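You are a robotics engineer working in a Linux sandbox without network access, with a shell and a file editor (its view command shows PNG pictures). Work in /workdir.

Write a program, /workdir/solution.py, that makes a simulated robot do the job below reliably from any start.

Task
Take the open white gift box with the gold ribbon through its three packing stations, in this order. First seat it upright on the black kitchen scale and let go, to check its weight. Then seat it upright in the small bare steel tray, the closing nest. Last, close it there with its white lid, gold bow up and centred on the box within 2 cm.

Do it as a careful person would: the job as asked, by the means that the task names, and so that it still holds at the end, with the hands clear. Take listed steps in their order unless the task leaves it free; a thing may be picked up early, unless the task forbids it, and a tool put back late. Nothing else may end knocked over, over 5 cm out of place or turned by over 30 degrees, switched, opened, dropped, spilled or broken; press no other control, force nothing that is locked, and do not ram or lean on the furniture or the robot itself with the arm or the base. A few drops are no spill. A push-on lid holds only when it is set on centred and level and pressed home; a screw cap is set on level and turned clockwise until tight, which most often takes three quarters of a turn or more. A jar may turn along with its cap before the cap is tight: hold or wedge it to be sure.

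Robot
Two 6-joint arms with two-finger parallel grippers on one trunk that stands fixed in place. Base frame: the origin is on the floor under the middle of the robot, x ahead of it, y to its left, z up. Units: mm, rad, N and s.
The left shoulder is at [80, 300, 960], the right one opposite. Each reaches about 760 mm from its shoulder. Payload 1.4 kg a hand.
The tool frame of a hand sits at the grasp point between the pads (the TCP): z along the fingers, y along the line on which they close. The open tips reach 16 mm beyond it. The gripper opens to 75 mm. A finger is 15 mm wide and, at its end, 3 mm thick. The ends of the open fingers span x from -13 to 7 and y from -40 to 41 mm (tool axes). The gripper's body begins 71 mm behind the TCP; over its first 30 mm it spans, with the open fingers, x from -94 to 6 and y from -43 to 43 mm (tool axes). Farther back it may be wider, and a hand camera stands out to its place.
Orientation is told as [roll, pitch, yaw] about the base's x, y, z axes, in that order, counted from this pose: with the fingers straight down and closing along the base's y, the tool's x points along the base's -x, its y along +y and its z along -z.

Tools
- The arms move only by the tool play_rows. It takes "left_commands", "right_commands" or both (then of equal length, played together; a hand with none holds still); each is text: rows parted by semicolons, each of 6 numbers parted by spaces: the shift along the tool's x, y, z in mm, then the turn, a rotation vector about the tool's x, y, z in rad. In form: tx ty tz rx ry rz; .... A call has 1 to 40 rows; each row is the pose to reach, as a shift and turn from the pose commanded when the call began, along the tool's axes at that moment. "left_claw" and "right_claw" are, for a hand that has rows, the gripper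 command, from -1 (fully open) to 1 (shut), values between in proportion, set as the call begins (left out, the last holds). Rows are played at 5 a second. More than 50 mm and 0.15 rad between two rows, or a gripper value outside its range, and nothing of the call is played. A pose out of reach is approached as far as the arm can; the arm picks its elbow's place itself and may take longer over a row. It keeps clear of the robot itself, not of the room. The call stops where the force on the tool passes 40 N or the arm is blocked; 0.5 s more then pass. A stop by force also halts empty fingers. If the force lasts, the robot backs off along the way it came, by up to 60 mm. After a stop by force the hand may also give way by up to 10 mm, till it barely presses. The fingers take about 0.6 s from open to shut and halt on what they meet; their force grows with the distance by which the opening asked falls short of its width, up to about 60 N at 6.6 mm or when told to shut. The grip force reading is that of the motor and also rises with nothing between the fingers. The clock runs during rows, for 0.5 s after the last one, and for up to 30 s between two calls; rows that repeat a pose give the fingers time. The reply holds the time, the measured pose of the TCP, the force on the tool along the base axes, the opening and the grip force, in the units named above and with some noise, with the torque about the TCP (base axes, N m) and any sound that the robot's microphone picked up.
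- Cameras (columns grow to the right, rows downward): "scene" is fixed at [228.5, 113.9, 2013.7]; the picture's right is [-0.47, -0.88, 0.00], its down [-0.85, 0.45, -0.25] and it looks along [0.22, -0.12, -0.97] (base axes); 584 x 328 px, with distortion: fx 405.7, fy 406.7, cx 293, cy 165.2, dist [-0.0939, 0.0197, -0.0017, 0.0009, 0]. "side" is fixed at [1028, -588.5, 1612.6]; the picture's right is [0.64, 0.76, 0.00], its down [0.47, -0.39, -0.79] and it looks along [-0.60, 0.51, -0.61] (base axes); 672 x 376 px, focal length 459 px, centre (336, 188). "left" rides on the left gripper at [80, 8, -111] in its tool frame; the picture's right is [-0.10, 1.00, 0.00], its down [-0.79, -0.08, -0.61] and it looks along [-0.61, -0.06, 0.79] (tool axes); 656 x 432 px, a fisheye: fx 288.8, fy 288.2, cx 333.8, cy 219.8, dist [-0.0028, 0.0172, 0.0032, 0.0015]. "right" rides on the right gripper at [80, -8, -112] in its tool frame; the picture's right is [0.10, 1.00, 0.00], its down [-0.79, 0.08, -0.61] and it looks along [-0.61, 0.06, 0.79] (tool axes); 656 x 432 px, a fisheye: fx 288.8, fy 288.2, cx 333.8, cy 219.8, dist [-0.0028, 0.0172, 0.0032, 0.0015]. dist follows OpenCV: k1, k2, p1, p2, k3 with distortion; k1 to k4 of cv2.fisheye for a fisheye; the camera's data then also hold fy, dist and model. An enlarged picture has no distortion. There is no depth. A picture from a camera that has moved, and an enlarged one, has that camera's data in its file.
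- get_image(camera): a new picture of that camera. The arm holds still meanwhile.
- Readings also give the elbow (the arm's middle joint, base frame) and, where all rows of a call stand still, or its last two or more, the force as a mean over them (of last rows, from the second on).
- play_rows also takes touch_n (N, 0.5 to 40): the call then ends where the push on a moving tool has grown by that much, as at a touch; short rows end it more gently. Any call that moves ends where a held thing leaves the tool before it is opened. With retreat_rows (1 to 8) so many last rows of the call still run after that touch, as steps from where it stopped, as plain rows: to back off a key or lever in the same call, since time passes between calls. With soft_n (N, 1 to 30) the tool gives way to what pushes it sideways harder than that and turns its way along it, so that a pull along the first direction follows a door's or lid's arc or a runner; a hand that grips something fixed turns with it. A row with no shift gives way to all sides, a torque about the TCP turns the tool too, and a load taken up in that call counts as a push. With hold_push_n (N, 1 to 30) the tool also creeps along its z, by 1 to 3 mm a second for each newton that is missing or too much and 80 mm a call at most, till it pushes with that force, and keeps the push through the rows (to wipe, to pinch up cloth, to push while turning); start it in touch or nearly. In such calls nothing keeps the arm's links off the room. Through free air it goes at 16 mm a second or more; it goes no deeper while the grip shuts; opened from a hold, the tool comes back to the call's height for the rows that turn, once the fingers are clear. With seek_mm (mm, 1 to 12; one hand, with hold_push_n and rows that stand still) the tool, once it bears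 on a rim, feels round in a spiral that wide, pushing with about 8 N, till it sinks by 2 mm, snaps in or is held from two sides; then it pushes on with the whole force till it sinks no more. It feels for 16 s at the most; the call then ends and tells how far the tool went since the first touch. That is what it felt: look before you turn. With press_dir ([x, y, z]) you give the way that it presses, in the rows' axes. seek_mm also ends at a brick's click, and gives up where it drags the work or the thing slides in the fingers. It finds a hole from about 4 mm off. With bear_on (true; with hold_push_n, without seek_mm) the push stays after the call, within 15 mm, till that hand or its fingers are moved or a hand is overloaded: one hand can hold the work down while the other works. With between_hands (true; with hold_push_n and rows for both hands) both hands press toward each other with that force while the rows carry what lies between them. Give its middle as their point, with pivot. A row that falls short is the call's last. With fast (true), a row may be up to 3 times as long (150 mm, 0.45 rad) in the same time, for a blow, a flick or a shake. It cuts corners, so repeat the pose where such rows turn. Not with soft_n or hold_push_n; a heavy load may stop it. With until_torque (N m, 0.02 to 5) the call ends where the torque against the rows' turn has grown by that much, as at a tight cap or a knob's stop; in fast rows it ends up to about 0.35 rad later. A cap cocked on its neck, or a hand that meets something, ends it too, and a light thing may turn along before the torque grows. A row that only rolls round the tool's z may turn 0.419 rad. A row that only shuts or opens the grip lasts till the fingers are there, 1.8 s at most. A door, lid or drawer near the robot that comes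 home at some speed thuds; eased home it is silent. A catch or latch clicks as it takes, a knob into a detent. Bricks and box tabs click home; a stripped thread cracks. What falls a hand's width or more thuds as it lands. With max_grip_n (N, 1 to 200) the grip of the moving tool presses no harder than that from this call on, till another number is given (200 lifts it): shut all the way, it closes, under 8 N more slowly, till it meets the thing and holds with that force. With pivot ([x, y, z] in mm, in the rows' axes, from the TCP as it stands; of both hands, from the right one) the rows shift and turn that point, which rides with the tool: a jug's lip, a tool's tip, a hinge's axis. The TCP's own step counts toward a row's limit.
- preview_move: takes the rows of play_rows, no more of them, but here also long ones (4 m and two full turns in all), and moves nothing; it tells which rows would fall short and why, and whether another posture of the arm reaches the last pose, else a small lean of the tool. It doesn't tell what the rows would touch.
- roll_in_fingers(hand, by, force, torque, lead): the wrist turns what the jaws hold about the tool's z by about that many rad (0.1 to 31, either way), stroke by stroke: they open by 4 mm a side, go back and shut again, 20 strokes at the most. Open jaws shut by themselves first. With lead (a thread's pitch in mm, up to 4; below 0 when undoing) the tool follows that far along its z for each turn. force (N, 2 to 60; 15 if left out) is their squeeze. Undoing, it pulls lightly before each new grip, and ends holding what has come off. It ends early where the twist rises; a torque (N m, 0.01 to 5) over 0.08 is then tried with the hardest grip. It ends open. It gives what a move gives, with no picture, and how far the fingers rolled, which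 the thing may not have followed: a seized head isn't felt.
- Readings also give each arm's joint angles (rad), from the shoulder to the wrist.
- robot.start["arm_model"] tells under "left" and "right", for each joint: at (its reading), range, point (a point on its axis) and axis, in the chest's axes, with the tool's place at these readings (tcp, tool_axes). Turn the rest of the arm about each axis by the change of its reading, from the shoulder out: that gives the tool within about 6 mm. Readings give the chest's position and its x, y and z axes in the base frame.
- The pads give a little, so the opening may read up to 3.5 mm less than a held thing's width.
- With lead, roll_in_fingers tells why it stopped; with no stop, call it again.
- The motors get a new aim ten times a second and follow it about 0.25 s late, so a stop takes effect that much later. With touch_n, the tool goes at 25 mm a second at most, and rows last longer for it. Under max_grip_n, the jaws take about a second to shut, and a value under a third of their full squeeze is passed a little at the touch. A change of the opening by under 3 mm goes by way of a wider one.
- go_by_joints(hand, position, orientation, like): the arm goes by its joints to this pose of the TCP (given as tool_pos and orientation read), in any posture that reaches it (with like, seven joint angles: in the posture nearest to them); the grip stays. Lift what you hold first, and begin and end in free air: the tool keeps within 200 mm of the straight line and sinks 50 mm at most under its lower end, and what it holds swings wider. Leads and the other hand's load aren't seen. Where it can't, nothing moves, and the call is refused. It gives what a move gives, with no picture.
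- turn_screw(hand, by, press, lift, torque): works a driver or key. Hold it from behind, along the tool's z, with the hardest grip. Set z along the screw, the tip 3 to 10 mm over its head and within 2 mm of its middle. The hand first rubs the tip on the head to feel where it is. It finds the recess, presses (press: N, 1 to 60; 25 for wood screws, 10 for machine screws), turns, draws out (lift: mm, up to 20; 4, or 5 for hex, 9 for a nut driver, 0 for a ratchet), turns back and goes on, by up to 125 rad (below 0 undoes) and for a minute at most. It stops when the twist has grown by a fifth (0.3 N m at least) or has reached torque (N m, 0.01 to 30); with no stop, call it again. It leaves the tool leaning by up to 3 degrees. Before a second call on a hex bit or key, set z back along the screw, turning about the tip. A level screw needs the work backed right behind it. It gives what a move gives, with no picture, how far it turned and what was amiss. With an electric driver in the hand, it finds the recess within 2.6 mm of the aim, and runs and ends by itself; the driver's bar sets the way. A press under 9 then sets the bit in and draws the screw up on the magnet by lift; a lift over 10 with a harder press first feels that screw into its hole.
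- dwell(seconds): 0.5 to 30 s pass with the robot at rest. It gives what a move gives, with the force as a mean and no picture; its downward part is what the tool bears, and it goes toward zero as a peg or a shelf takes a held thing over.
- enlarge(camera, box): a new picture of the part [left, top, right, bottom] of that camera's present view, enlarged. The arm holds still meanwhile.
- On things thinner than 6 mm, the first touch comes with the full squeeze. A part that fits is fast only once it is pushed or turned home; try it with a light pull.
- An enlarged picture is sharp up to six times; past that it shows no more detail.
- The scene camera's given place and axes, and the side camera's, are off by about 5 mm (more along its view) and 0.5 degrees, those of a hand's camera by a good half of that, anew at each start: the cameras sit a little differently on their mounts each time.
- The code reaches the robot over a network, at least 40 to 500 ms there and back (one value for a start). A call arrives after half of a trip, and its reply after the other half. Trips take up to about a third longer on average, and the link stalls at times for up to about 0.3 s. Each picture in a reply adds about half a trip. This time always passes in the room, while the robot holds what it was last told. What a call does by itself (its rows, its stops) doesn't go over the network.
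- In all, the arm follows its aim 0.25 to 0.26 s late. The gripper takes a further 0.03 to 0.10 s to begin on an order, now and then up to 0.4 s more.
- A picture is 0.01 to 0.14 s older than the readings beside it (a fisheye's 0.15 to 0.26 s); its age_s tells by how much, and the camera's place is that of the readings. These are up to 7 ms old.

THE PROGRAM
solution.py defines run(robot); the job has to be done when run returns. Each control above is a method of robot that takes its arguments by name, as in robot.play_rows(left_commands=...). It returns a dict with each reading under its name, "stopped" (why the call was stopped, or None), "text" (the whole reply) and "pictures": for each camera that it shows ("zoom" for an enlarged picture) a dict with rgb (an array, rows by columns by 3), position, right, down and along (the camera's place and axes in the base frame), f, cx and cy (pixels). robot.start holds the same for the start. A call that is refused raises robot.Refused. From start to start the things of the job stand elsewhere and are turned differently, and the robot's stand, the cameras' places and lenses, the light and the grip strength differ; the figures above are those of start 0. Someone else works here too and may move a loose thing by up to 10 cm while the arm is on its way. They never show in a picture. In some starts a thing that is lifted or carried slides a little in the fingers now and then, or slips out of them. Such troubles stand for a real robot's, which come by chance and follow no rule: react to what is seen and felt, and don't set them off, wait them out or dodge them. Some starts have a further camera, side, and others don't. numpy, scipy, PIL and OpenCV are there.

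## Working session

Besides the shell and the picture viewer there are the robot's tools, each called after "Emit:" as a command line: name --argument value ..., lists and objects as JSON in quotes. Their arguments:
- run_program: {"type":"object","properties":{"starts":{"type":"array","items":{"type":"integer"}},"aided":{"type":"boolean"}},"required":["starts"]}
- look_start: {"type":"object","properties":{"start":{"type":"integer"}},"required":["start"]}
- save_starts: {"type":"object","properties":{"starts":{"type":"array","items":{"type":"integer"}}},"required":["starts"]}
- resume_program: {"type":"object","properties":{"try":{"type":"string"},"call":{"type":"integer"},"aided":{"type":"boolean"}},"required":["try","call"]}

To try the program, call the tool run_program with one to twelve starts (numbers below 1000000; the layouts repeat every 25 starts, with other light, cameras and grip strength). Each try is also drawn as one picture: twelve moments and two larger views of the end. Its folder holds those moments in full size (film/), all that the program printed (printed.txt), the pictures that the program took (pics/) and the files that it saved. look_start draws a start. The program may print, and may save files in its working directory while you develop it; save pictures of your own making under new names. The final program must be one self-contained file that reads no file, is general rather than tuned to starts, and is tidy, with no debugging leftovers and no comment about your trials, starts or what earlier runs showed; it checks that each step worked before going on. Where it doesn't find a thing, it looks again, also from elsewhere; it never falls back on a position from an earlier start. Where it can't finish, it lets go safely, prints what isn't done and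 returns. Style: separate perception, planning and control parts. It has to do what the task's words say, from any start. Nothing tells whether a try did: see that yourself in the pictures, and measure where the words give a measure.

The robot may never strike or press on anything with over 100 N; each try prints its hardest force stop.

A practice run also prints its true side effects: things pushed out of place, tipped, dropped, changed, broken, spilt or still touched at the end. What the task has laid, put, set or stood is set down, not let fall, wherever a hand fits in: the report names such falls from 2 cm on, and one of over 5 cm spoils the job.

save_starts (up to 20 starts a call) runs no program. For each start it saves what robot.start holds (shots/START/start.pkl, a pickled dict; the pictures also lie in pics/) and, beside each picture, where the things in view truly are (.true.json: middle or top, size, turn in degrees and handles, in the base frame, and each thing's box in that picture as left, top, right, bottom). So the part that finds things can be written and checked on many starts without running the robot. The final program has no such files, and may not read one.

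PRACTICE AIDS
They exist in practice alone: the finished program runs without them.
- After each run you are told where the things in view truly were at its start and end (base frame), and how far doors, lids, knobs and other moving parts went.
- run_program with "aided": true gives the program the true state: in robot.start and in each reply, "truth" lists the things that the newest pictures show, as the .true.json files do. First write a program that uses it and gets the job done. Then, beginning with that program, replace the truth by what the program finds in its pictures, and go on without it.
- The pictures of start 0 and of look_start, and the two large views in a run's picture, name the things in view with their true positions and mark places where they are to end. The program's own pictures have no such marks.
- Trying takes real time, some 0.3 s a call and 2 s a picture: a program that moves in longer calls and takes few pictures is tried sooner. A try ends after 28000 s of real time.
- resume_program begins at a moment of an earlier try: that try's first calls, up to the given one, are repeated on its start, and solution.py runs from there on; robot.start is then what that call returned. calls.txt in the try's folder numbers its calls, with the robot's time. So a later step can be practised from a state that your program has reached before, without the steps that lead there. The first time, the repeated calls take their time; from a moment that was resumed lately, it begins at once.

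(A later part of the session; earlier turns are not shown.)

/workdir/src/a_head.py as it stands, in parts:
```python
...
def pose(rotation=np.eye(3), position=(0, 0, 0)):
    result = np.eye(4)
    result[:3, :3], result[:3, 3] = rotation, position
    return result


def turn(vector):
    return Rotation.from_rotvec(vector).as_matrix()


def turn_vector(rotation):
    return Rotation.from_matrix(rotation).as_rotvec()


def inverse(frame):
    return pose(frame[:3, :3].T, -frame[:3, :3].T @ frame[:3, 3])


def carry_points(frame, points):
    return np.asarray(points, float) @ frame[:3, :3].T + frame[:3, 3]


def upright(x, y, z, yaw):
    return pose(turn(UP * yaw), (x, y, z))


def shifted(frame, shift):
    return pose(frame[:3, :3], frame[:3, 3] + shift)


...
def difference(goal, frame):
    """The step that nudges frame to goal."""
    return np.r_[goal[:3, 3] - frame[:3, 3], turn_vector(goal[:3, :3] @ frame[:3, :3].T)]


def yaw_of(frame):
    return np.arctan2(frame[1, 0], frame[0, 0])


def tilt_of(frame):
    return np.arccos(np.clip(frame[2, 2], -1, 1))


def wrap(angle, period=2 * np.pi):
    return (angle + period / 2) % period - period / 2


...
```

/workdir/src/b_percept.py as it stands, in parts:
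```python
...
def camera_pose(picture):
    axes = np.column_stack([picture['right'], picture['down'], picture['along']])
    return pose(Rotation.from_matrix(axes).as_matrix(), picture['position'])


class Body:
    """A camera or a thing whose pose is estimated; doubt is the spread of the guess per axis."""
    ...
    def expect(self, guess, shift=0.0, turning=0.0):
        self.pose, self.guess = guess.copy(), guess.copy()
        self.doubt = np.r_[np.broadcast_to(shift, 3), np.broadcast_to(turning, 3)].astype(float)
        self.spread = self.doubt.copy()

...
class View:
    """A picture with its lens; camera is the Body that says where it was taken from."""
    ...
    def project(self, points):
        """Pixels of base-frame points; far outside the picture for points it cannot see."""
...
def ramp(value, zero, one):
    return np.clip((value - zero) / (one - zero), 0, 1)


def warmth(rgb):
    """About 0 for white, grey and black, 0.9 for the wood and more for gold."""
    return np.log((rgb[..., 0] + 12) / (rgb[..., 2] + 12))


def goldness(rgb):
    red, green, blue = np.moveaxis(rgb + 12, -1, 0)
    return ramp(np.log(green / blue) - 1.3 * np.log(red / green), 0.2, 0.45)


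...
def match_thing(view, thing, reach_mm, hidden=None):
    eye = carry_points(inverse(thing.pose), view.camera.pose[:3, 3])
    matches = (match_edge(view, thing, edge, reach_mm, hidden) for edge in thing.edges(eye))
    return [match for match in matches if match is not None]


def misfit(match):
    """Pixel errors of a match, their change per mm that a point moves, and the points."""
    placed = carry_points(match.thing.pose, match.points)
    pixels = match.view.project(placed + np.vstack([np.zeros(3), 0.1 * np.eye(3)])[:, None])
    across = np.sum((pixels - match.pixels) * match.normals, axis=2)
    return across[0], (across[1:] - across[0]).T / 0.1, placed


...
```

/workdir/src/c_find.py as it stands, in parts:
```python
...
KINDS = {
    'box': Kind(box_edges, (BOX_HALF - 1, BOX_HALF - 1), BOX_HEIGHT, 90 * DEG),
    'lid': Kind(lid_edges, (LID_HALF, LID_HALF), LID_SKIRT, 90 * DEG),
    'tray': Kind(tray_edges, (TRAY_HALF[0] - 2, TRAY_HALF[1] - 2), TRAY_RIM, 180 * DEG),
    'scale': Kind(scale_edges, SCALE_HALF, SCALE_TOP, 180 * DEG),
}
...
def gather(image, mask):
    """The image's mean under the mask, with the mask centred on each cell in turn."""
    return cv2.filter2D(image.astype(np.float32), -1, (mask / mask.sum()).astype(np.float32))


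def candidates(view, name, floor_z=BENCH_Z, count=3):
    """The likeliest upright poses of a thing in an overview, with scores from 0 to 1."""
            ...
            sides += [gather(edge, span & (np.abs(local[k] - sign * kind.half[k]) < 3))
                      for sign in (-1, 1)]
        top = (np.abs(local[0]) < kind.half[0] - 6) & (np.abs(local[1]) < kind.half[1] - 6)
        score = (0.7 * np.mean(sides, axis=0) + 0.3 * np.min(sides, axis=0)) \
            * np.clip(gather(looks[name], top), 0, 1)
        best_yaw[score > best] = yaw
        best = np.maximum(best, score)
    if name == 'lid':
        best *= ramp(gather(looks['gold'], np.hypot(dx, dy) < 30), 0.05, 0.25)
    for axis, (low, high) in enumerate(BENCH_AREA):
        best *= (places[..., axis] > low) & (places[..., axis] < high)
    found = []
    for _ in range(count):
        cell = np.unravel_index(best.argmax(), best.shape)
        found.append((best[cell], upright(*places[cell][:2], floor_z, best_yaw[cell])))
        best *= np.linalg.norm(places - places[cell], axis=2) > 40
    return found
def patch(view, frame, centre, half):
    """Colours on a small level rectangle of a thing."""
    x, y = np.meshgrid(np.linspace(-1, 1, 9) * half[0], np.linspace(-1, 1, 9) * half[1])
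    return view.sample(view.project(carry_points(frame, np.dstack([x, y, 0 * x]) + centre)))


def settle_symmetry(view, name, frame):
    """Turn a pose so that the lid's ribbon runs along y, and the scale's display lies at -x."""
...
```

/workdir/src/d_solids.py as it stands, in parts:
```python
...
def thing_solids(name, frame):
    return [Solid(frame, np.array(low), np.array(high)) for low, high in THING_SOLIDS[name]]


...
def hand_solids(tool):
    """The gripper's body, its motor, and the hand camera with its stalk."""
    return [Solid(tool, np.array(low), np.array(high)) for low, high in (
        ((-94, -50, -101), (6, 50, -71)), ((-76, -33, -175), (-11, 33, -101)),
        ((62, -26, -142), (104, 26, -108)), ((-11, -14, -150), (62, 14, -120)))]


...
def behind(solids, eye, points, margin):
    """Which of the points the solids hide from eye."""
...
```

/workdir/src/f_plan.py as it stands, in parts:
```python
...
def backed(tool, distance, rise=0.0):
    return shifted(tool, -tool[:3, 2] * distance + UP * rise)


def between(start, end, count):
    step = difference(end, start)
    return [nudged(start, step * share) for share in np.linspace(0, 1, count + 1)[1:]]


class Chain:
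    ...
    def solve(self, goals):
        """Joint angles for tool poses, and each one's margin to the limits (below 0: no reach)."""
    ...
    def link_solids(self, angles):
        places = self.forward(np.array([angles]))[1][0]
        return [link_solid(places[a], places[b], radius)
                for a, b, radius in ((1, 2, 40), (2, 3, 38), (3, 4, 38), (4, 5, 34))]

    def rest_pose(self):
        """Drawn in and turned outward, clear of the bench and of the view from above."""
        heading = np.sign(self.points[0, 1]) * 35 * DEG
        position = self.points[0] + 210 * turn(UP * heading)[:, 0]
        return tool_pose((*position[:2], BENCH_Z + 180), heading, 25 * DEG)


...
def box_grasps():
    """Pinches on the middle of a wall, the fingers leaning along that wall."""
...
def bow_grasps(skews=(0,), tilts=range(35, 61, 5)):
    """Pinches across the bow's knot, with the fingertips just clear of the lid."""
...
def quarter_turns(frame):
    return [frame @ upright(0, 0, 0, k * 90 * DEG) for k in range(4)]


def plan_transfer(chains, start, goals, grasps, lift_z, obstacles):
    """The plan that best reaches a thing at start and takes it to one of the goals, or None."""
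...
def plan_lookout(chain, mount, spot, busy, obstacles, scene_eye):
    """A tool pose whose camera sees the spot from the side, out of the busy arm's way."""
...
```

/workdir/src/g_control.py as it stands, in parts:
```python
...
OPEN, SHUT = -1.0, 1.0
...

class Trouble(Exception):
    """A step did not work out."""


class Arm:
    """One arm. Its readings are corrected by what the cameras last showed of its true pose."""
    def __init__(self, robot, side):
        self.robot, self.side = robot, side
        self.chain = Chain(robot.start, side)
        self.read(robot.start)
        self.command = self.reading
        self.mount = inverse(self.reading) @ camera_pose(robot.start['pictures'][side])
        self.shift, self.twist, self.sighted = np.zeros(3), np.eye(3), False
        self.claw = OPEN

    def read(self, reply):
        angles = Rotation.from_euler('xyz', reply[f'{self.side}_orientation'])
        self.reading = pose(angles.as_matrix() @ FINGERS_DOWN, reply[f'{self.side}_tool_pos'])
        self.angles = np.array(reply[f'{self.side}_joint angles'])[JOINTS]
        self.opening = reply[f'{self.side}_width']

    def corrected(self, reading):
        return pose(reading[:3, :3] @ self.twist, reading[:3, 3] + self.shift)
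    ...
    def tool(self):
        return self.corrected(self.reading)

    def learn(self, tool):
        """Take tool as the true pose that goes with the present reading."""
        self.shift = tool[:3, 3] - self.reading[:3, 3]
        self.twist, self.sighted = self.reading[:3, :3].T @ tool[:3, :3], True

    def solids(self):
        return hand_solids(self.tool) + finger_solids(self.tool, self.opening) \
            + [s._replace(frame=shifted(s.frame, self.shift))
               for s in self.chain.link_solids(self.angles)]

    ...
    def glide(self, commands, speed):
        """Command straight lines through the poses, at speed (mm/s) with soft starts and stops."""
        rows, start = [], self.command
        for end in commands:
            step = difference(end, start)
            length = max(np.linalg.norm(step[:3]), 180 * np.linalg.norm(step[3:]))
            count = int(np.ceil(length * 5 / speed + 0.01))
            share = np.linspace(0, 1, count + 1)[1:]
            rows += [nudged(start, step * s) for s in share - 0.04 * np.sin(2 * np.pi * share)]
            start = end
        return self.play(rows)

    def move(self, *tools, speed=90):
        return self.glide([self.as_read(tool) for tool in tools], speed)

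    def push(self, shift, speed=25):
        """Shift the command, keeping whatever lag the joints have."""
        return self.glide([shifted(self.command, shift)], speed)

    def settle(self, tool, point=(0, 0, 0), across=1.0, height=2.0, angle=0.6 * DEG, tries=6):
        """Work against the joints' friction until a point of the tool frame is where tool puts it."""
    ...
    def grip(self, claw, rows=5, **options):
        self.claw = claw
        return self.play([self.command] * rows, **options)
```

```bash
cd /workdir; cat > src/e_world.py <<'E'

# ================================================================ perception: the bench

class Trouble(Exception):
    """A step did not work out."""


def flat(shift, turning):
    """The doubt of a thing that stands level."""
    return (shift, shift, 0), (0, 0, turning)


class World:
    """Where the things are, in the frame that the scene camera gives to the bench."""

    def __init__(self, robot, arms):
        self.robot, self.arms = robot, arms
        self.scene = Body(camera_pose(robot.start['pictures']['scene']))
        self.things = {}

    def __getitem__(self, name):
        return self.things[name]

    def solids(self, but=()):
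        return [solid for name, thing in self.things.items() if name not in but
                for solid in thing_solids(name, thing.pose)]

    def hidden(self, view, thing, points):
        """Which of a thing's points lie behind another thing or an arm."""
        eye = view.camera.pose[:3, 3]
        own = [name for name, known in self.things.items() if known.edges is thing.edges]
        arms = [solid for arm in self.arms.values() for solid in arm.solids]
        return behind(self.solids(but=own), eye, points, 1.5) | behind(arms, eye, points, 4)

    def fit(self, pairs, reach_mm):
        return fit(pairs, reach_mm, self.hidden)

    # ---- pictures

    def overview(self):
        return View(self.robot.get_image(camera='scene')['pictures']['scene'], self.scene)

    def enlarged(self, name, camera, solids, border):
        """A sharp picture from the named camera of the place that the solids take up."""
        lens = View(self.robot.start['pictures'][name], camera)
        corners = np.stack(np.meshgrid(*[(0, 1)] * 3), axis=-1).reshape(-1, 3)
        pixels = lens.project(np.vstack([
            carry_points(s.frame, s.low - border + corners * (s.high - s.low + 2 * border))
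            for s in solids]))
        pixels = np.clip(pixels[pixels[:, 0] > -1e3], 0, lens.size)
        if len(pixels) == 0 or np.ptp(pixels, axis=0).min() < 15:
            raise Trouble(f'the {name} camera does not see the place')
        box = [round(float(v), 1) for v in (*pixels.min(axis=0), *pixels.max(axis=0))]
        return View(self.robot.enlarge(camera=name, box=box)['pictures']['zoom'], camera)

    # ---- things at rest

    def floors(self, name):
        """The heights at which a thing may be standing."""
        return (BENCH_Z, BENCH_Z + SCALE_TOP) if name == 'box' else (BENCH_Z,)

    def floor_under(self, name, position):
        for base, height in (('scale', SCALE_TOP), ('tray', TRAY_FLOOR)):
            if base in self.things and name in ('box', 'lid'):
                local = carry_points(inverse(self[base].pose), position)
                if np.all(np.abs(local[:2]) < KINDS[base].half):
                    return BENCH_Z + height
        return BENCH_Z

    def confirm(self, name, guess, reach_mm):
        """Look closely for a thing standing near guess. Gives that view if it is there."""
        guess = upright(*guess[:2, 3], self.floor_under(name, guess[:3, 3]), yaw_of(guess))
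        view = self.enlarged('scene', self.scene, thing_solids(name, guess), reach_mm)
        thing = Body(guess, *flat(reach_mm, 5 * DEG), KINDS[name].edges)
        self.fit([(view, thing)], reach_mm)
        thing.expect(settle_symmetry(view, name, thing.pose), *flat(3, 2 * DEG))
        if self.fit([(view, thing)], 2)[0] < 0.6 or not has_its_look(view, name, thing.pose):
            return None
        thing.fix()
        self.things[name] = thing
        return view

    def search(self, name, overview):
        for score, guess in candidates(overview, name):
            view = self.confirm(name, guess, 12) if score > 0.1 else None
            if view is not None:
                return view
        raise Trouble(f'the {name} is not to be seen')

    def locate(self, name):
        """Bring a thing's pose up to date, searching the bench if it has gone from its place."""
        if name not in self.things or self.confirm(name, self[name].pose, 10) is None:
            self.search(name, self.overview())
        return self[name].pose

    def survey(self):
        """Find all four things, and from their sizes how the scene camera stands to the bench."""
        overview = self.overview()
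        pairs = [(self.search(name, overview), self[name]) for name in ('scale', 'tray', 'lid', 'box')]
        self.scene.expect(self.scene.pose, (3, 3, 8), 0.5 * DEG)
        for thing in self.things.values():
            thing.expect(thing.pose, *flat(30, 3 * DEG))
        self.fit(pairs, 3)
        for body in (self.scene, *self.things.values()):
            body.fix()

    # ---- hand cameras

    def sight(self, arm, name, others=()):
        """Learn the arm's true pose from its camera's view of things at rest.

        Tells whether the named thing was seen where it should be."""
        guess = arm.tool @ arm.mount
        camera = Body(guess)
        view = View(self.robot.get_image(camera=arm.side)['pictures'][arm.side], camera)
        pairs = [(view, self[n]) for n in (name, *others)]
        doubt = (6, 1.5 * DEG) if arm.sighted else (15, 4 * DEG)
        starts = [(0, 0)] + [(a, b) for a in (-5, 0, 5) for b in (-5, 0, 5) if a or b]
        best_share, best_pose = 0, guess
        for pitch, yaw in starts:
            camera.expect(guess, *doubt)
            camera.pose = guess @ pose(turn(np.array([pitch, yaw, 0]) * DEG))
            share = self.fit(pairs, 3 * doubt[0] if arm.sighted else 25)[0]
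            if share > best_share and np.all(np.abs(difference(camera.pose, guess)) < 3 * camera.doubt):
                best_share, best_pose = share, camera.pose
            if best_share > 0.75:
                break
        if best_share > 0.5:
            arm.learn(best_pose @ inverse(arm.mount))
        return best_share > 0.5

    def track(self, name, base, watcher, reach_mm):
        """Fit a thing, free in all axes, and the thing under it, from above and from the side.

        Gives the share of each one's outline that the two views confirm."""
        thing, under = self[name], self[base]
        solids = thing_solids(name, thing.pose) + thing_solids(base, under.pose)
        camera = Body(watcher.tool @ watcher.mount)
        views = [self.enlarged('scene', self.scene, solids, 4),
                 self.enlarged(watcher.side, camera, solids, 4)]
        camera.expect(camera.pose, 0.5, 0.1 * DEG)
        thing.expect(thing.pose, reach_mm, reach_mm * 0.5 * DEG)
        under.expect(under.pose, *flat(2, 1.5 * DEG))
        shares = self.fit([(view, body) for body in (thing, under) for view in views], reach_mm)
        watcher.learn(camera.pose @ inverse(watcher.mount))
        thing.fix()
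        under.fix()
        return np.reshape(shares, (2, 2))

E
python3 - <<'E'
import re
p='/workdir/src/g_control.py'; s=open(p).read()
s=s.replace('''class Trouble(Exception):
    """A step did not work out."""


''','')
s=s.replace('''        self.read(robot.start)
        self.command = self.reading
        self.mount = inverse(self.reading) @ camera_pose(robot.start['pictures'][side])
        self.shift, self.twist, self.sighted = np.zeros(3), np.eye(3), False
        self.claw = OPEN
''','''        self.shift, self.twist, self.sighted = np.zeros(3), np.eye(3), False
        self.claw = OPEN
        self.read(robot.start)
        self.command = self.reading
        self.mount = inverse(self.reading) @ camera_pose(robot.start['pictures'][side])
''')
s=s.replace('''        self.opening = reply[f'{self.side}_width']
''','''        self.opening = reply[f'{self.side}_width']
        self.solids = self.find_solids()
''')
s=s.replace('''self.reading[:3, :3].T @ tool[:3, :3], True
''','''self.reading[:3, :3].T @ tool[:3, :3], True
        self.solids = self.find_solids()
''').replace('def solids(self)','def find_solids(self)')
open(p,'w').write(s)
p='/workdir/src/c_find.py'; s=open(p).read()
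s=s.replace("best *= ramp(gather(looks['gold'], np.hypot(dx, dy) < 30), 0.05, 0.25)","best *= 0.2 + 0.8 * ramp(gather(looks['gold'], np.hypot(dx, dy) < 30), 0.0, 0.15)")
s+='''
def has_its_look(view, name, frame):
    """Whether the middle of the thing is gold for the lid, and neither gold nor wood otherwise."""
    colours = patch(view, frame, UP * KINDS[name].height, (25, 25))
    if name == 'lid':
        return goldness(colours).mean() > 0.15
    return np.median(warmth(colours)) < 0.5

'''
open(p,'w').write(s)
E
cat > src/h_job.py <<'E'

# ================================================================ the job

# rise: the thing's foot above its base's foot when seated; drop: how far it sinks into the base;
# slack: the misplacement allowed before lowering, along and across the base.
Station = namedtuple('Station', 'thing base ahead rise drop slack words')
STATIONS = [
    Station('box', 'scale', PAN_AHEAD, SCALE_TOP, 0.0, (2.5, 2.5), 'weigh the box on the scale'),
    Station('box', 'tray', 0.0, TRAY_FLOOR, TRAY_RIM - TRAY_FLOOR, (4.0, 1.0), 'seat the box in the tray'),
    Station('lid', 'box', 0.0, BOX_HEIGHT - 25.0, 25.0, (0.8, 0.8), 'close the box with its lid'),
]


class Job:
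    def __init__(self, robot):
        self.arms = {side: Arm(robot, side) for side in ('left', 'right')}
        self.world = World(robot, self.arms)

    def rest(self, arm):
        if arm.tool[2, 3] < BENCH_Z + 90:
            arm.move(shifted(arm.tool, UP * (BENCH_Z + 100 - arm.tool[2, 3])))
        arm.move(arm.chain.rest_pose(), speed=140)

    def seat(self, station, near=None):
        """The thing's seated pose on its base: the quarter turn of it that is nearest to near."""
        seat = self.world[station.base].pose @ upright(station.ahead, 0, station.rise, 0)
        if near is None:
            return seat
        return min(quarter_turns(seat), key=lambda option: abs(wrap(yaw_of(option) - yaw_of(near))))

    def misplacement(self, station):
        """How far the foot's corners lie off their seat, along and across the base."""
        frame = self.world[station.thing].pose
        corners = [65 * (SIDES[k] + SIDES[k - 1]) for k in range(4)]
        off = carry_points(frame, corners) - carry_points(self.seat(station, frame), corners)
        return np.abs(off @ self.world[station.base].pose[:3, :2]).max(axis=0)

    def pick(self, arm, name, grasp):
        goal = self.world[name].pose @ grasp
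        far = backed(goal, 110, 25)
        arm.move(shifted(far, UP * max(BENCH_Z + 190 - far[2, 3], 0)), far, speed=130)
        if not self.world.sight(arm, name):
            raise Trouble(f'the {name} is not where it was')
        arm.move(backed(goal, 55, 8))
        if not self.world.sight(arm, name):
            raise Trouble(f'the {name} is not where it was')
        arm.move(shifted(goal, UP * 2), speed=50)
        arm.settle(goal, across=1.5, height=1.5, angle=1.0 * DEG)
        debug('at grasp', self, arm, name)
        held = inverse(self.world[name].pose) @ arm.tool
        arm.grip(SHUT, 7, max_grip_n=40)
        debug('gripped', self, arm, name)
        return held

    def transfer(self, station):
        world, name = self.world, station.thing
        start = world.locate(name)
        world.locate(station.base)
        seat = self.seat(station)
        lift_z = max(start[2, 3], seat[2, 3] + station.drop, BENCH_Z + SCALE_TOP) + 25
        grasps = list(box_grasps() if name == 'box' else bow_grasps())
        plan = plan_transfer({side: arm.chain for side, arm in self.arms.items()}, start,
                             quarter_turns(seat), grasps, lift_z, world.solids(but=[name]))
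        holder = self.arms[plan.side]
        watcher = self.arms['left' if plan.side == 'right' else 'right']
        tools = [shifted(frame @ plan.grasp, UP * (lift_z - frame[2, 3]))
                 for frame in (start, *between(start, plan.goal, 3))]
        busy = [solid for tool, angles in zip(tools, holder.chain.solve(tools)[0])
                for solid in hand_solids(tool) + holder.chain.link_solids(angles)]
        lookout = plan_lookout(watcher.chain, watcher.mount, np.r_[seat[:2, 3], BENCH_Z + 65], busy,
                               world.solids() + thing_solids(name, seat), world.scene.pose[:3, 3])
        watcher.move(lookout, speed=140)
        watcher.grip(OPEN, 2)
        if not world.sight(watcher, station.base, [n for n in world.things if n != station.base]):
            raise Trouble('lookout')
        grasp = self.pick(holder, name, plan.grasp)
        holder.move(tools[0], speed=60)
        debug('lifted', self, holder, name)
        holder.move(*tools[1:], speed=70)
        thing = world[name]
        reach = 14
        for gap in (15, 7, 7, 7, 7, 7, 7, 7):
            thing.expect(holder.tool @ inverse(grasp))
            shares = world.track(name, station.base, watcher, reach)
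            reach = 5
            grasp = inverse(thing.pose) @ holder.tool
            miss = self.misplacement(station)
            debug(f'hover {miss.round(1)} {shares.round(2).ravel()}', self, holder, name)
            goal = shifted(self.seat(station, thing.pose), UP * (station.drop + gap))
            if np.all(miss < station.slack) and tilt_of(thing.pose) < 1.2 * DEG and gap < 10:
                break
            holder.settle(goal @ grasp, inverse(grasp)[:3, 3], across=0.5, height=4, angle=0.4 * DEG)
        for _ in range(3):
            depth = thing.pose[2, 3] - self.seat(station)[2, 3]
            holder.push(-UP * (depth + 8))
            thing.expect(holder.tool @ inverse(grasp))
            shares = world.track(name, station.base, watcher, 5)
            debug(f'down {self.misplacement(station).round(1)} {shares.round(2).ravel()}', self, holder, name)
            if thing.pose[2, 3] - self.seat(station)[2, 3] < 2:
                break
        holder.glide([holder.reading], 30)
        holder.grip(0.0, 4)
        holder.claw = OPEN
        holder.move(backed(holder.tool, 50, 25), speed=60)
        holder.move(shifted(holder.tool, UP * 40), holder.chain.rest_pose(), speed=140)
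        shares = world.track(name, station.base, watcher, 6)
        debug(f'done {self.misplacement(station).round(1)} {shares.round(2).ravel()}', self, holder, name)
        watcher.move(watcher.chain.rest_pose(), speed=140)

    def run(self):
        for arm in self.arms.values():
            self.rest(arm)
        self.world.survey()
        for station in STATIONS:
            self.transfer(station)


def run(robot):
    Job(robot).run()
E
cat > dev/z_debug.py <<'E'


# ---------------------------------------------------------------- development wrapper
import os as _os, pickle as _pickle, time as _time, traceback as _tb
np.set_printoptions(precision=2, suppress=True, linewidth=200)
_LOG = open('debug.txt', 'w'); _STATE = {'n': 0, 'last': {}, 'truth': {}, 'fits': []}
_TN = {'box': 'gift box', 'lid': 'box lid', 'tray': 'drip tray', 'scale': 'kitchen scale'}
def _say(*a):
    print(f"[{_STATE['n']}]", *a, file=_LOG); _LOG.flush()
def _desc(T): return f"{T[:3,3].round(1)} y{yaw_of(T)/DEG:.1f} l{(np.array([-T[1,2],T[0,2]])/DEG).round(1)}"
def debug(tag, job, arm, name):
    L = _STATE['last']; t = _STATE['truth'].get(_TN[name]); d = difference(arm.reading, arm.command)
    _say(tag, name, _desc(job.world[name].pose), '| T', (t['centre'], t['yaw'], t['tilt'], t['foot_top_z'][0]) if t else None,
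         '| lag', d[:3].round(1), 'w', arm.opening, 'F', L.get(arm.side + '_contact_force'))
class _Proxy:
    def __init__(s, r): s._r = r; s.start = r.start; s.Refused = r.Refused
    def __getattr__(s, n):
        f = getattr(s._r, n)
        def g(**k):
            _STATE['n'] += 1
            r = f(**k)
            if 'time' in r: _STATE['last'] = r
            for t in r.get('truth') or []:
                if 'centre' in t: _STATE['truth'][t['name']] = t
            if r.get('stopped'): _say('STOPPED', r['stopped'])
            extra = [l for l in r['text'].split('\n') if n == 'play_rows' and not l.startswith(('left_', 'right_', 'time', 'chest', 'left joints', 'right joints'))]
            if extra and not r.get('stopped'): _say('TEXT', extra)
            return r
        return g
_fit0 = World.fit
def _draw(view, things, hidden):
    im = np.ascontiguousarray(view.rgb[..., ::-1]).astype(np.uint8)
    for t in things:
        for m in match_thing(view, t, 2, hidden):
            e, s, P = misfit(m)
            for a, w, ee, ss in zip(view.project(P), m.weights, e, s):
                c = (0, 0, 255) if w == 0 else ((0, 200, 0) if abs(ee) < max(1, 1.2 * np.linalg.norm(ss)) else (255, 0, 255))
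                cv2.circle(im, tuple(np.rint(a * 16).astype(int).tolist()), 16, c, -1, cv2.LINE_AA, 4)
    return im
_view0 = View.__init__
def _view1(s, picture, camera):
    _view0(s, picture, camera); s.n = _STATE['n']
View.__init__ = _view1
def _fit1(s, pairs, reach, *a, **k):
    bodies = {id(b): b for v, t in pairs for b in (v.camera, t)}
    before = {i: (b.pose.copy(), b.guess.copy(), b.doubt.copy()) for i, b in bodies.items()}
    known = {n: t.pose.copy() for n, t in s.things.items()}
    r = _fit0(s, pairs, reach, *a, **k)
    _STATE['fits'].append(dict(pairs=[(v.n, id(v.camera), id(t), t.edges.__name__) for v, t in pairs], before=before,
        after={i: (b.pose.copy(), b.spread.copy()) for i, b in bodies.items()}, reach=reach, known=known, result=r,
        arms=[tuple(x) for a_ in s.arms.values() for x in a_.solids]))
    for v in {id(v): v for v, t in pairs}.values():
        cv2.imwrite(f'fit_{v.n:03d}.jpg', _draw(v, [t for w, t in pairs if w is v], s.hidden), [1, 88])
    return r
World.fit = _fit1
_sight0 = World.sight
def _sight1(s, arm, name, *a, **k):
    n0 = len(_STATE['fits']); r = _sight0(s, arm, name, *a, **k)
    _say('sight', arm.side, name, r, 'tries', len(_STATE['fits']) - n0, np.round(_STATE['fits'][-1]['result'], 2), 'shift', arm.shift.round(1), 'twist', (turn_vector(arm.twist) / DEG).round(1))
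    return r
World.sight = _sight1
_run0 = run
def run(robot):
    t0 = _time.time()
    try: _run0(_Proxy(robot))
    except Exception:
        _say(_tb.format_exc()); print(_tb.format_exc()[-600:])
    _say('real time', round(_time.time() - t0))
    _pickle.dump(_STATE['fits'], open('fits.pkl', 'wb'))
E
cat > dev/build.sh <<'E'
#!/bin/bash
cd /workdir; cat src/[a-y]_*.py > solution.py
[ "$1" = clean ] || cat dev/z_debug.py >> solution.py
python3 -m py_compile solution.py && wc -l solution.py
E
chmod +x dev/build.sh; dev/build.sh
```

```text
1147 solution.py
```

Emit:
run_program --starts '[5]' --aided true

```text
start 5: the program ran to its end; ended at 0 s after 1 calls; force stops 0; side effects: none; picture: runs/007_start5/film.png
truly, at the start (base frame, mm): gift box middle [484.0, 390.0, 958.0], turned -123.0 degrees; kitchen scale pan top [528.0, 200.0, 928.0], turned -90.0 degrees; drip tray top [451.0, -36.0, 912.0], turned -4.0 degrees; box lid middle [523.0, -252.0, 936.0], turned 173.0 degrees; tool drawer middle [537.0, -530.0, 829.0], slid to 0.0 (shut 0.0, open 300.0); kitchen scale tare button middle [424.0, 145.0, 929.0], slid to -0.0 (shut 0.0, open 2.0); kitchen scale middle [510.0, 200.0, 919.0], turned -90.0 degrees
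truly, at the end (base frame, mm): gift box middle [484.0, 390.0, 958.0], turned -123.0 degrees; kitchen scale pan top [528.0, 200.0, 928.0], turned -90.0 degrees; drip tray top [451.0, -36.0, 912.0], turned -4.0 degrees; box lid middle [523.0, -252.0, 936.0], turned 173.0 degrees; tool drawer middle [537.0, -530.0, 829.0], slid to 0.0 (shut 0.0, open 300.0); kitchen scale tare button middle [424.0, 145.0, 929.0], slid to -0.0 (shut 0.0, open 2.0); kitchen scale middle [510.0, 200.0, 919.0], turned -90.0 degrees
truly, parts that move: tool drawer slides from 0 (shut) to 300 (open) mm: 0 at the start, 0 to 0 on the way, 0 at the end; kitchen scale tare button slides from 0 (shut) to 2 (open) mm: -0 at the start, -0 to -0 on the way, -0 at the end
^^^^^^^^^^^^
  File "solution.py", line 933, in glide
    return self.play(rows)
           ~~~~~~~~~^^^^^^
  File "solution.py", line 915, in play
    reply = self.robot.play_rows(**{f'{self.side}_commands': rows,
                                    f'{self.side}_claw': self.claw}, **options)
  File "solution.py", line 1099, in g
    r = f(**k)
           ~~~~~~~~~~~~^^
Refused: row 2 steps farther than a row can; nothing moved
```

```bash
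cd /workdir; d=$(ls -d runs/* | tail -1); echo $d; cat $d/debug.txt
```

```text
runs/007_start5
[1] Traceback (most recent call last):
  File "solution.py", line 1143, in run
    try: _run0(_Proxy(robot))
         ~~~~~^^^^^^^^^^^^^^^
  File "solution.py", line 1078, in run
    Job(robot).run()
    ~~~~~~~~~~~~~~^^
  File "solution.py", line 1071, in run
    self.rest(arm)
    ~~~~~~~~~^^^^^
  File "solution.py", line 981, in rest
    arm.move(arm.chain.rest_pose(), speed=140)
    ~~~~~~~~^^^^^^^^^^^^^^^^^^^^^^^^^^^^^^^^^^
  File "solution.py", line 936, in move
    return self.glide([self.as_read(tool) for tool in tools], speed)
           ~~~~~~~~~~^^^^^^^^^^^^^^^^^^^^^^^^^^^^^^^^^^^^^^^^^^^^^^^
  File "solution.py", line 933, in glide
    return self.play(rows)
           ~~~~~~~~~^^^^^^
  File "solution.py", line 915, in play
    reply = self.robot.play_rows(**{f'{self.side}_commands': rows,
                                    f'{self.side}_claw': self.claw}, **options)
  File "solution.py", line 1099, in g
    r = f(**k)
           ~~~~~~~~~~~~^^
Refused: row 2 steps farther than a row can; nothing moved

[1] real time 1
```

```bash
cd /workdir; sed -i 's/180 \* np.linalg.norm(step\[3:\]))/260 * np.linalg.norm(step[3:]))/' src/g_control.py; grep -n "260" src/g_control.py; dev/build.sh
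```

```text
68:            length = max(np.linalg.norm(step[:3]), 260 * np.linalg.norm(step[3:]))
1147 solution.py
```

Emit:
run_program --starts '[5]' --aided true

```text
start 5: the program ran to its end; ended at 67 s after 57 calls; force stops 0; side effects: none; picture: runs/008_start5/film.png
truly, at the start (base frame, mm): gift box middle [484.0, 390.0, 958.0], turned -123.0 degrees; kitchen scale pan top [528.0, 200.0, 928.0], turned -90.0 degrees; drip tray top [451.0, -36.0, 912.0], turned -4.0 degrees; box lid middle [523.0, -252.0, 936.0], turned 173.0 degrees; tool drawer middle [537.0, -530.0, 829.0], slid to 0.0 (shut 0.0, open 300.0); kitchen scale tare button middle [424.0, 145.0, 929.0], slid to -0.0 (shut 0.0, open 2.0); kitchen scale middle [510.0, 200.0, 919.0], turned -90.0 degrees
truly, at the end (base frame, mm): gift box middle [530.0, 199.0, 976.0], turned -90.0 degrees; kitchen scale pan top [528.0, 200.0, 928.0], turned -90.0 degrees; drip tray top [451.0, -36.0, 912.0], turned -4.0 degrees; box lid middle [523.0, -252.0, 936.0], turned 173.0 degrees; kitchen scale tare button middle [424.0, 145.0, 929.0], slid to -0.0 (shut 0.0, open 2.0); kitchen scale middle [510.0, 200.0, 919.0], turned -90.0 degrees; tool drawer middle [537.0, -530.0, 829.0], slid to 0.0 (shut 0.0, open 300.0); label drawer middle [537.0, 230.0, 829.0], slid to 0.0 (shut 0.0, open 300.0)
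truly, parts that move: tool drawer slides from 0 (shut) to 300 (open) mm: 0 at the start, 0 to 0 on the way, 0 at the end; kitchen scale tare button slides from 0 (shut) to 2 (open) mm: -0 at the start, -0 to -0 on the way, -0 at the end; label drawer slides from 0 (shut) to 300 (open) mm: 0 at the start, 0 to 0 on the way, 0 at the end; thermometer key slides from 0 (shut) to 2 (open) mm: -0 at the start, -0 to -0 on the way, -0 at the end; dial turns from 0 (shut) to 355 (open) degrees: 0 at the start, 0 to 0 on the way, 0 at the end
ution.py", line 1143, in run
    try: _run0(_Proxy(robot))
         ~~~~~^^^^^^^^^^^^^^^
  File "solution.py", line 1078, in run
    Job(robot).run()
    ~~~~~~~~~~~~~~^^
  File "solution.py", line 1074, in run
    self.transfer(station)
    ~~~~~~~~~~~~~^^^^^^^^^
  File "solution.py", line 1016, in transfer
    start = world.locate(name)
  File "solution.py", line 636, in locate
    self.search(name, self.overview())
    ~~~~~~~~~~~^^^^^^^^^^^^^^^^^^^^^^^
  File "solution.py", line 631, in search
    raise Trouble(f'the {name} is not to be seen')
<run_path>.Trouble: the box is not to be seen
```

```bash
cd /workdir; d=$(ls -d runs/* | tail -1); echo $d; cat $d/debug.txt
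```

```text
runs/008_start5
[12] sight right scale True tries 1 [0.95 0.35 0.   0.81] shift [-11.2  -5.8  -5.7] twist [ 2.7  1.2 -0.4]
[14] sight left box True tries 1 [0.76] shift [-1.1 -2.2 -1. ] twist [ 1.3  0.2 -3.9]
[16] sight left box True tries 1 [0.91] shift [-5.3 -3.   1.4] twist [-0.4  0.2 -3.9]
[21] at grasp box [478.5 386.6 910. ] y57.1 l[0. 0.] | T ([484.0, 390.0, 958.0], -123.0, 0, 910.0) | lag [ 0.  -0.3 -2.8] w 75.2 F [3.7, 1.5, 1.1]
[22] gripped box [478.5 386.6 910. ] y57.1 l[0. 0.] | T ([482.0, 388.0, 959.0], -123.0, 0, 910.0) | lag [-0.5 -0.8 -2.6] w 2.4 F [-3.4, -1.8, 0.3]
[23] lifted box [478.5 386.6 910. ] y57.1 l[0. 0.] | T ([480.0, 387.0, 1003.0], -123.0, 0, 954.0) | lag [-1.6 -1.3 -0.8] w 2.4 F [-9.0, -5.3, -7.1]
[26] hover [5.5 8.6] [0.35 0.99 0.52 0.97] box [517.3 202.7 929.8] y88.8 l[ 0.7 -1.8] | T ([521.0, 204.0, 979.0], -91.0, 1, 929.0) | lag [-3.4  2.2 -8.6] w 2.4 F [-1.7, 2.0, -2.3]
[34] hover [1.1 3.8] [0.39 0.77 0.48 0.97] box [520.1 192.7 942.5] y89.4 l[-0.2  0.2] | T ([528.0, 195.0, 991.0], -90.0, 1, 941.0) | lag [-0.9 -0.5 -5.5] w 2.4 F [1.0, -0.8, -1.2]
[42] hover [0.9 1.2] [0.39 0.64 0.6  0.97] box [521.4 196.2 938.3] y89.6 l[-0.1 -0.3] | T ([529.0, 198.0, 986.0], -90.0, 0, 937.0) | lag [-0.8 -0.3 -1.3] w 2.4 F [-0.6, -0.7, -0.9]
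[45] down [2.3 1.4] [0.46 0.99 0.66 0.99] box [522.9 196.1 929.2] y89.7 l[-0.2 -0.6] | T ([531.0, 199.0, 977.0], -90.0, 0, 928.0) | lag [0.7 0.1 7.2] w 2.4 F [4.5, -1.8, 6.2]
[51] done [1.7 1.5] [0.49 0.99 0.88 0.97] box [522.5 196.2 929.3] y89.8 l[-0.  -0.4] | T ([530.0, 199.0, 976.0], -90.0, 0, 928.0) | lag [2.3 2.3 1.1] w 75.2 F [3.7, -0.9, 3.4]
[57] Traceback (most recent call last):
  File "solution.py", line 1143, in run
    try: _run0(_Proxy(robot))
         ~~~~~^^^^^^^^^^^^^^^
  File "solution.py", line 1078, in run
    Job(robot).run()
    ~~~~~~~~~~~~~~^^
  File "solution.py", line 1074, in run
    self.transfer(station)
    ~~~~~~~~~~~~~^^^^^^^^^
  File "solution.py", line 1016, in transfer
    start = world.locate(name)
  File "solution.py", line 636, in locate
    self.search(name, self.overview())
    ~~~~~~~~~~~^^^^^^^^^^^^^^^^^^^^^^^
  File "solution.py", line 631, in search
    raise Trouble(f'the {name} is not to be seen')
<run_path>.Trouble: the box is not to be seen

[57] real time 203
```

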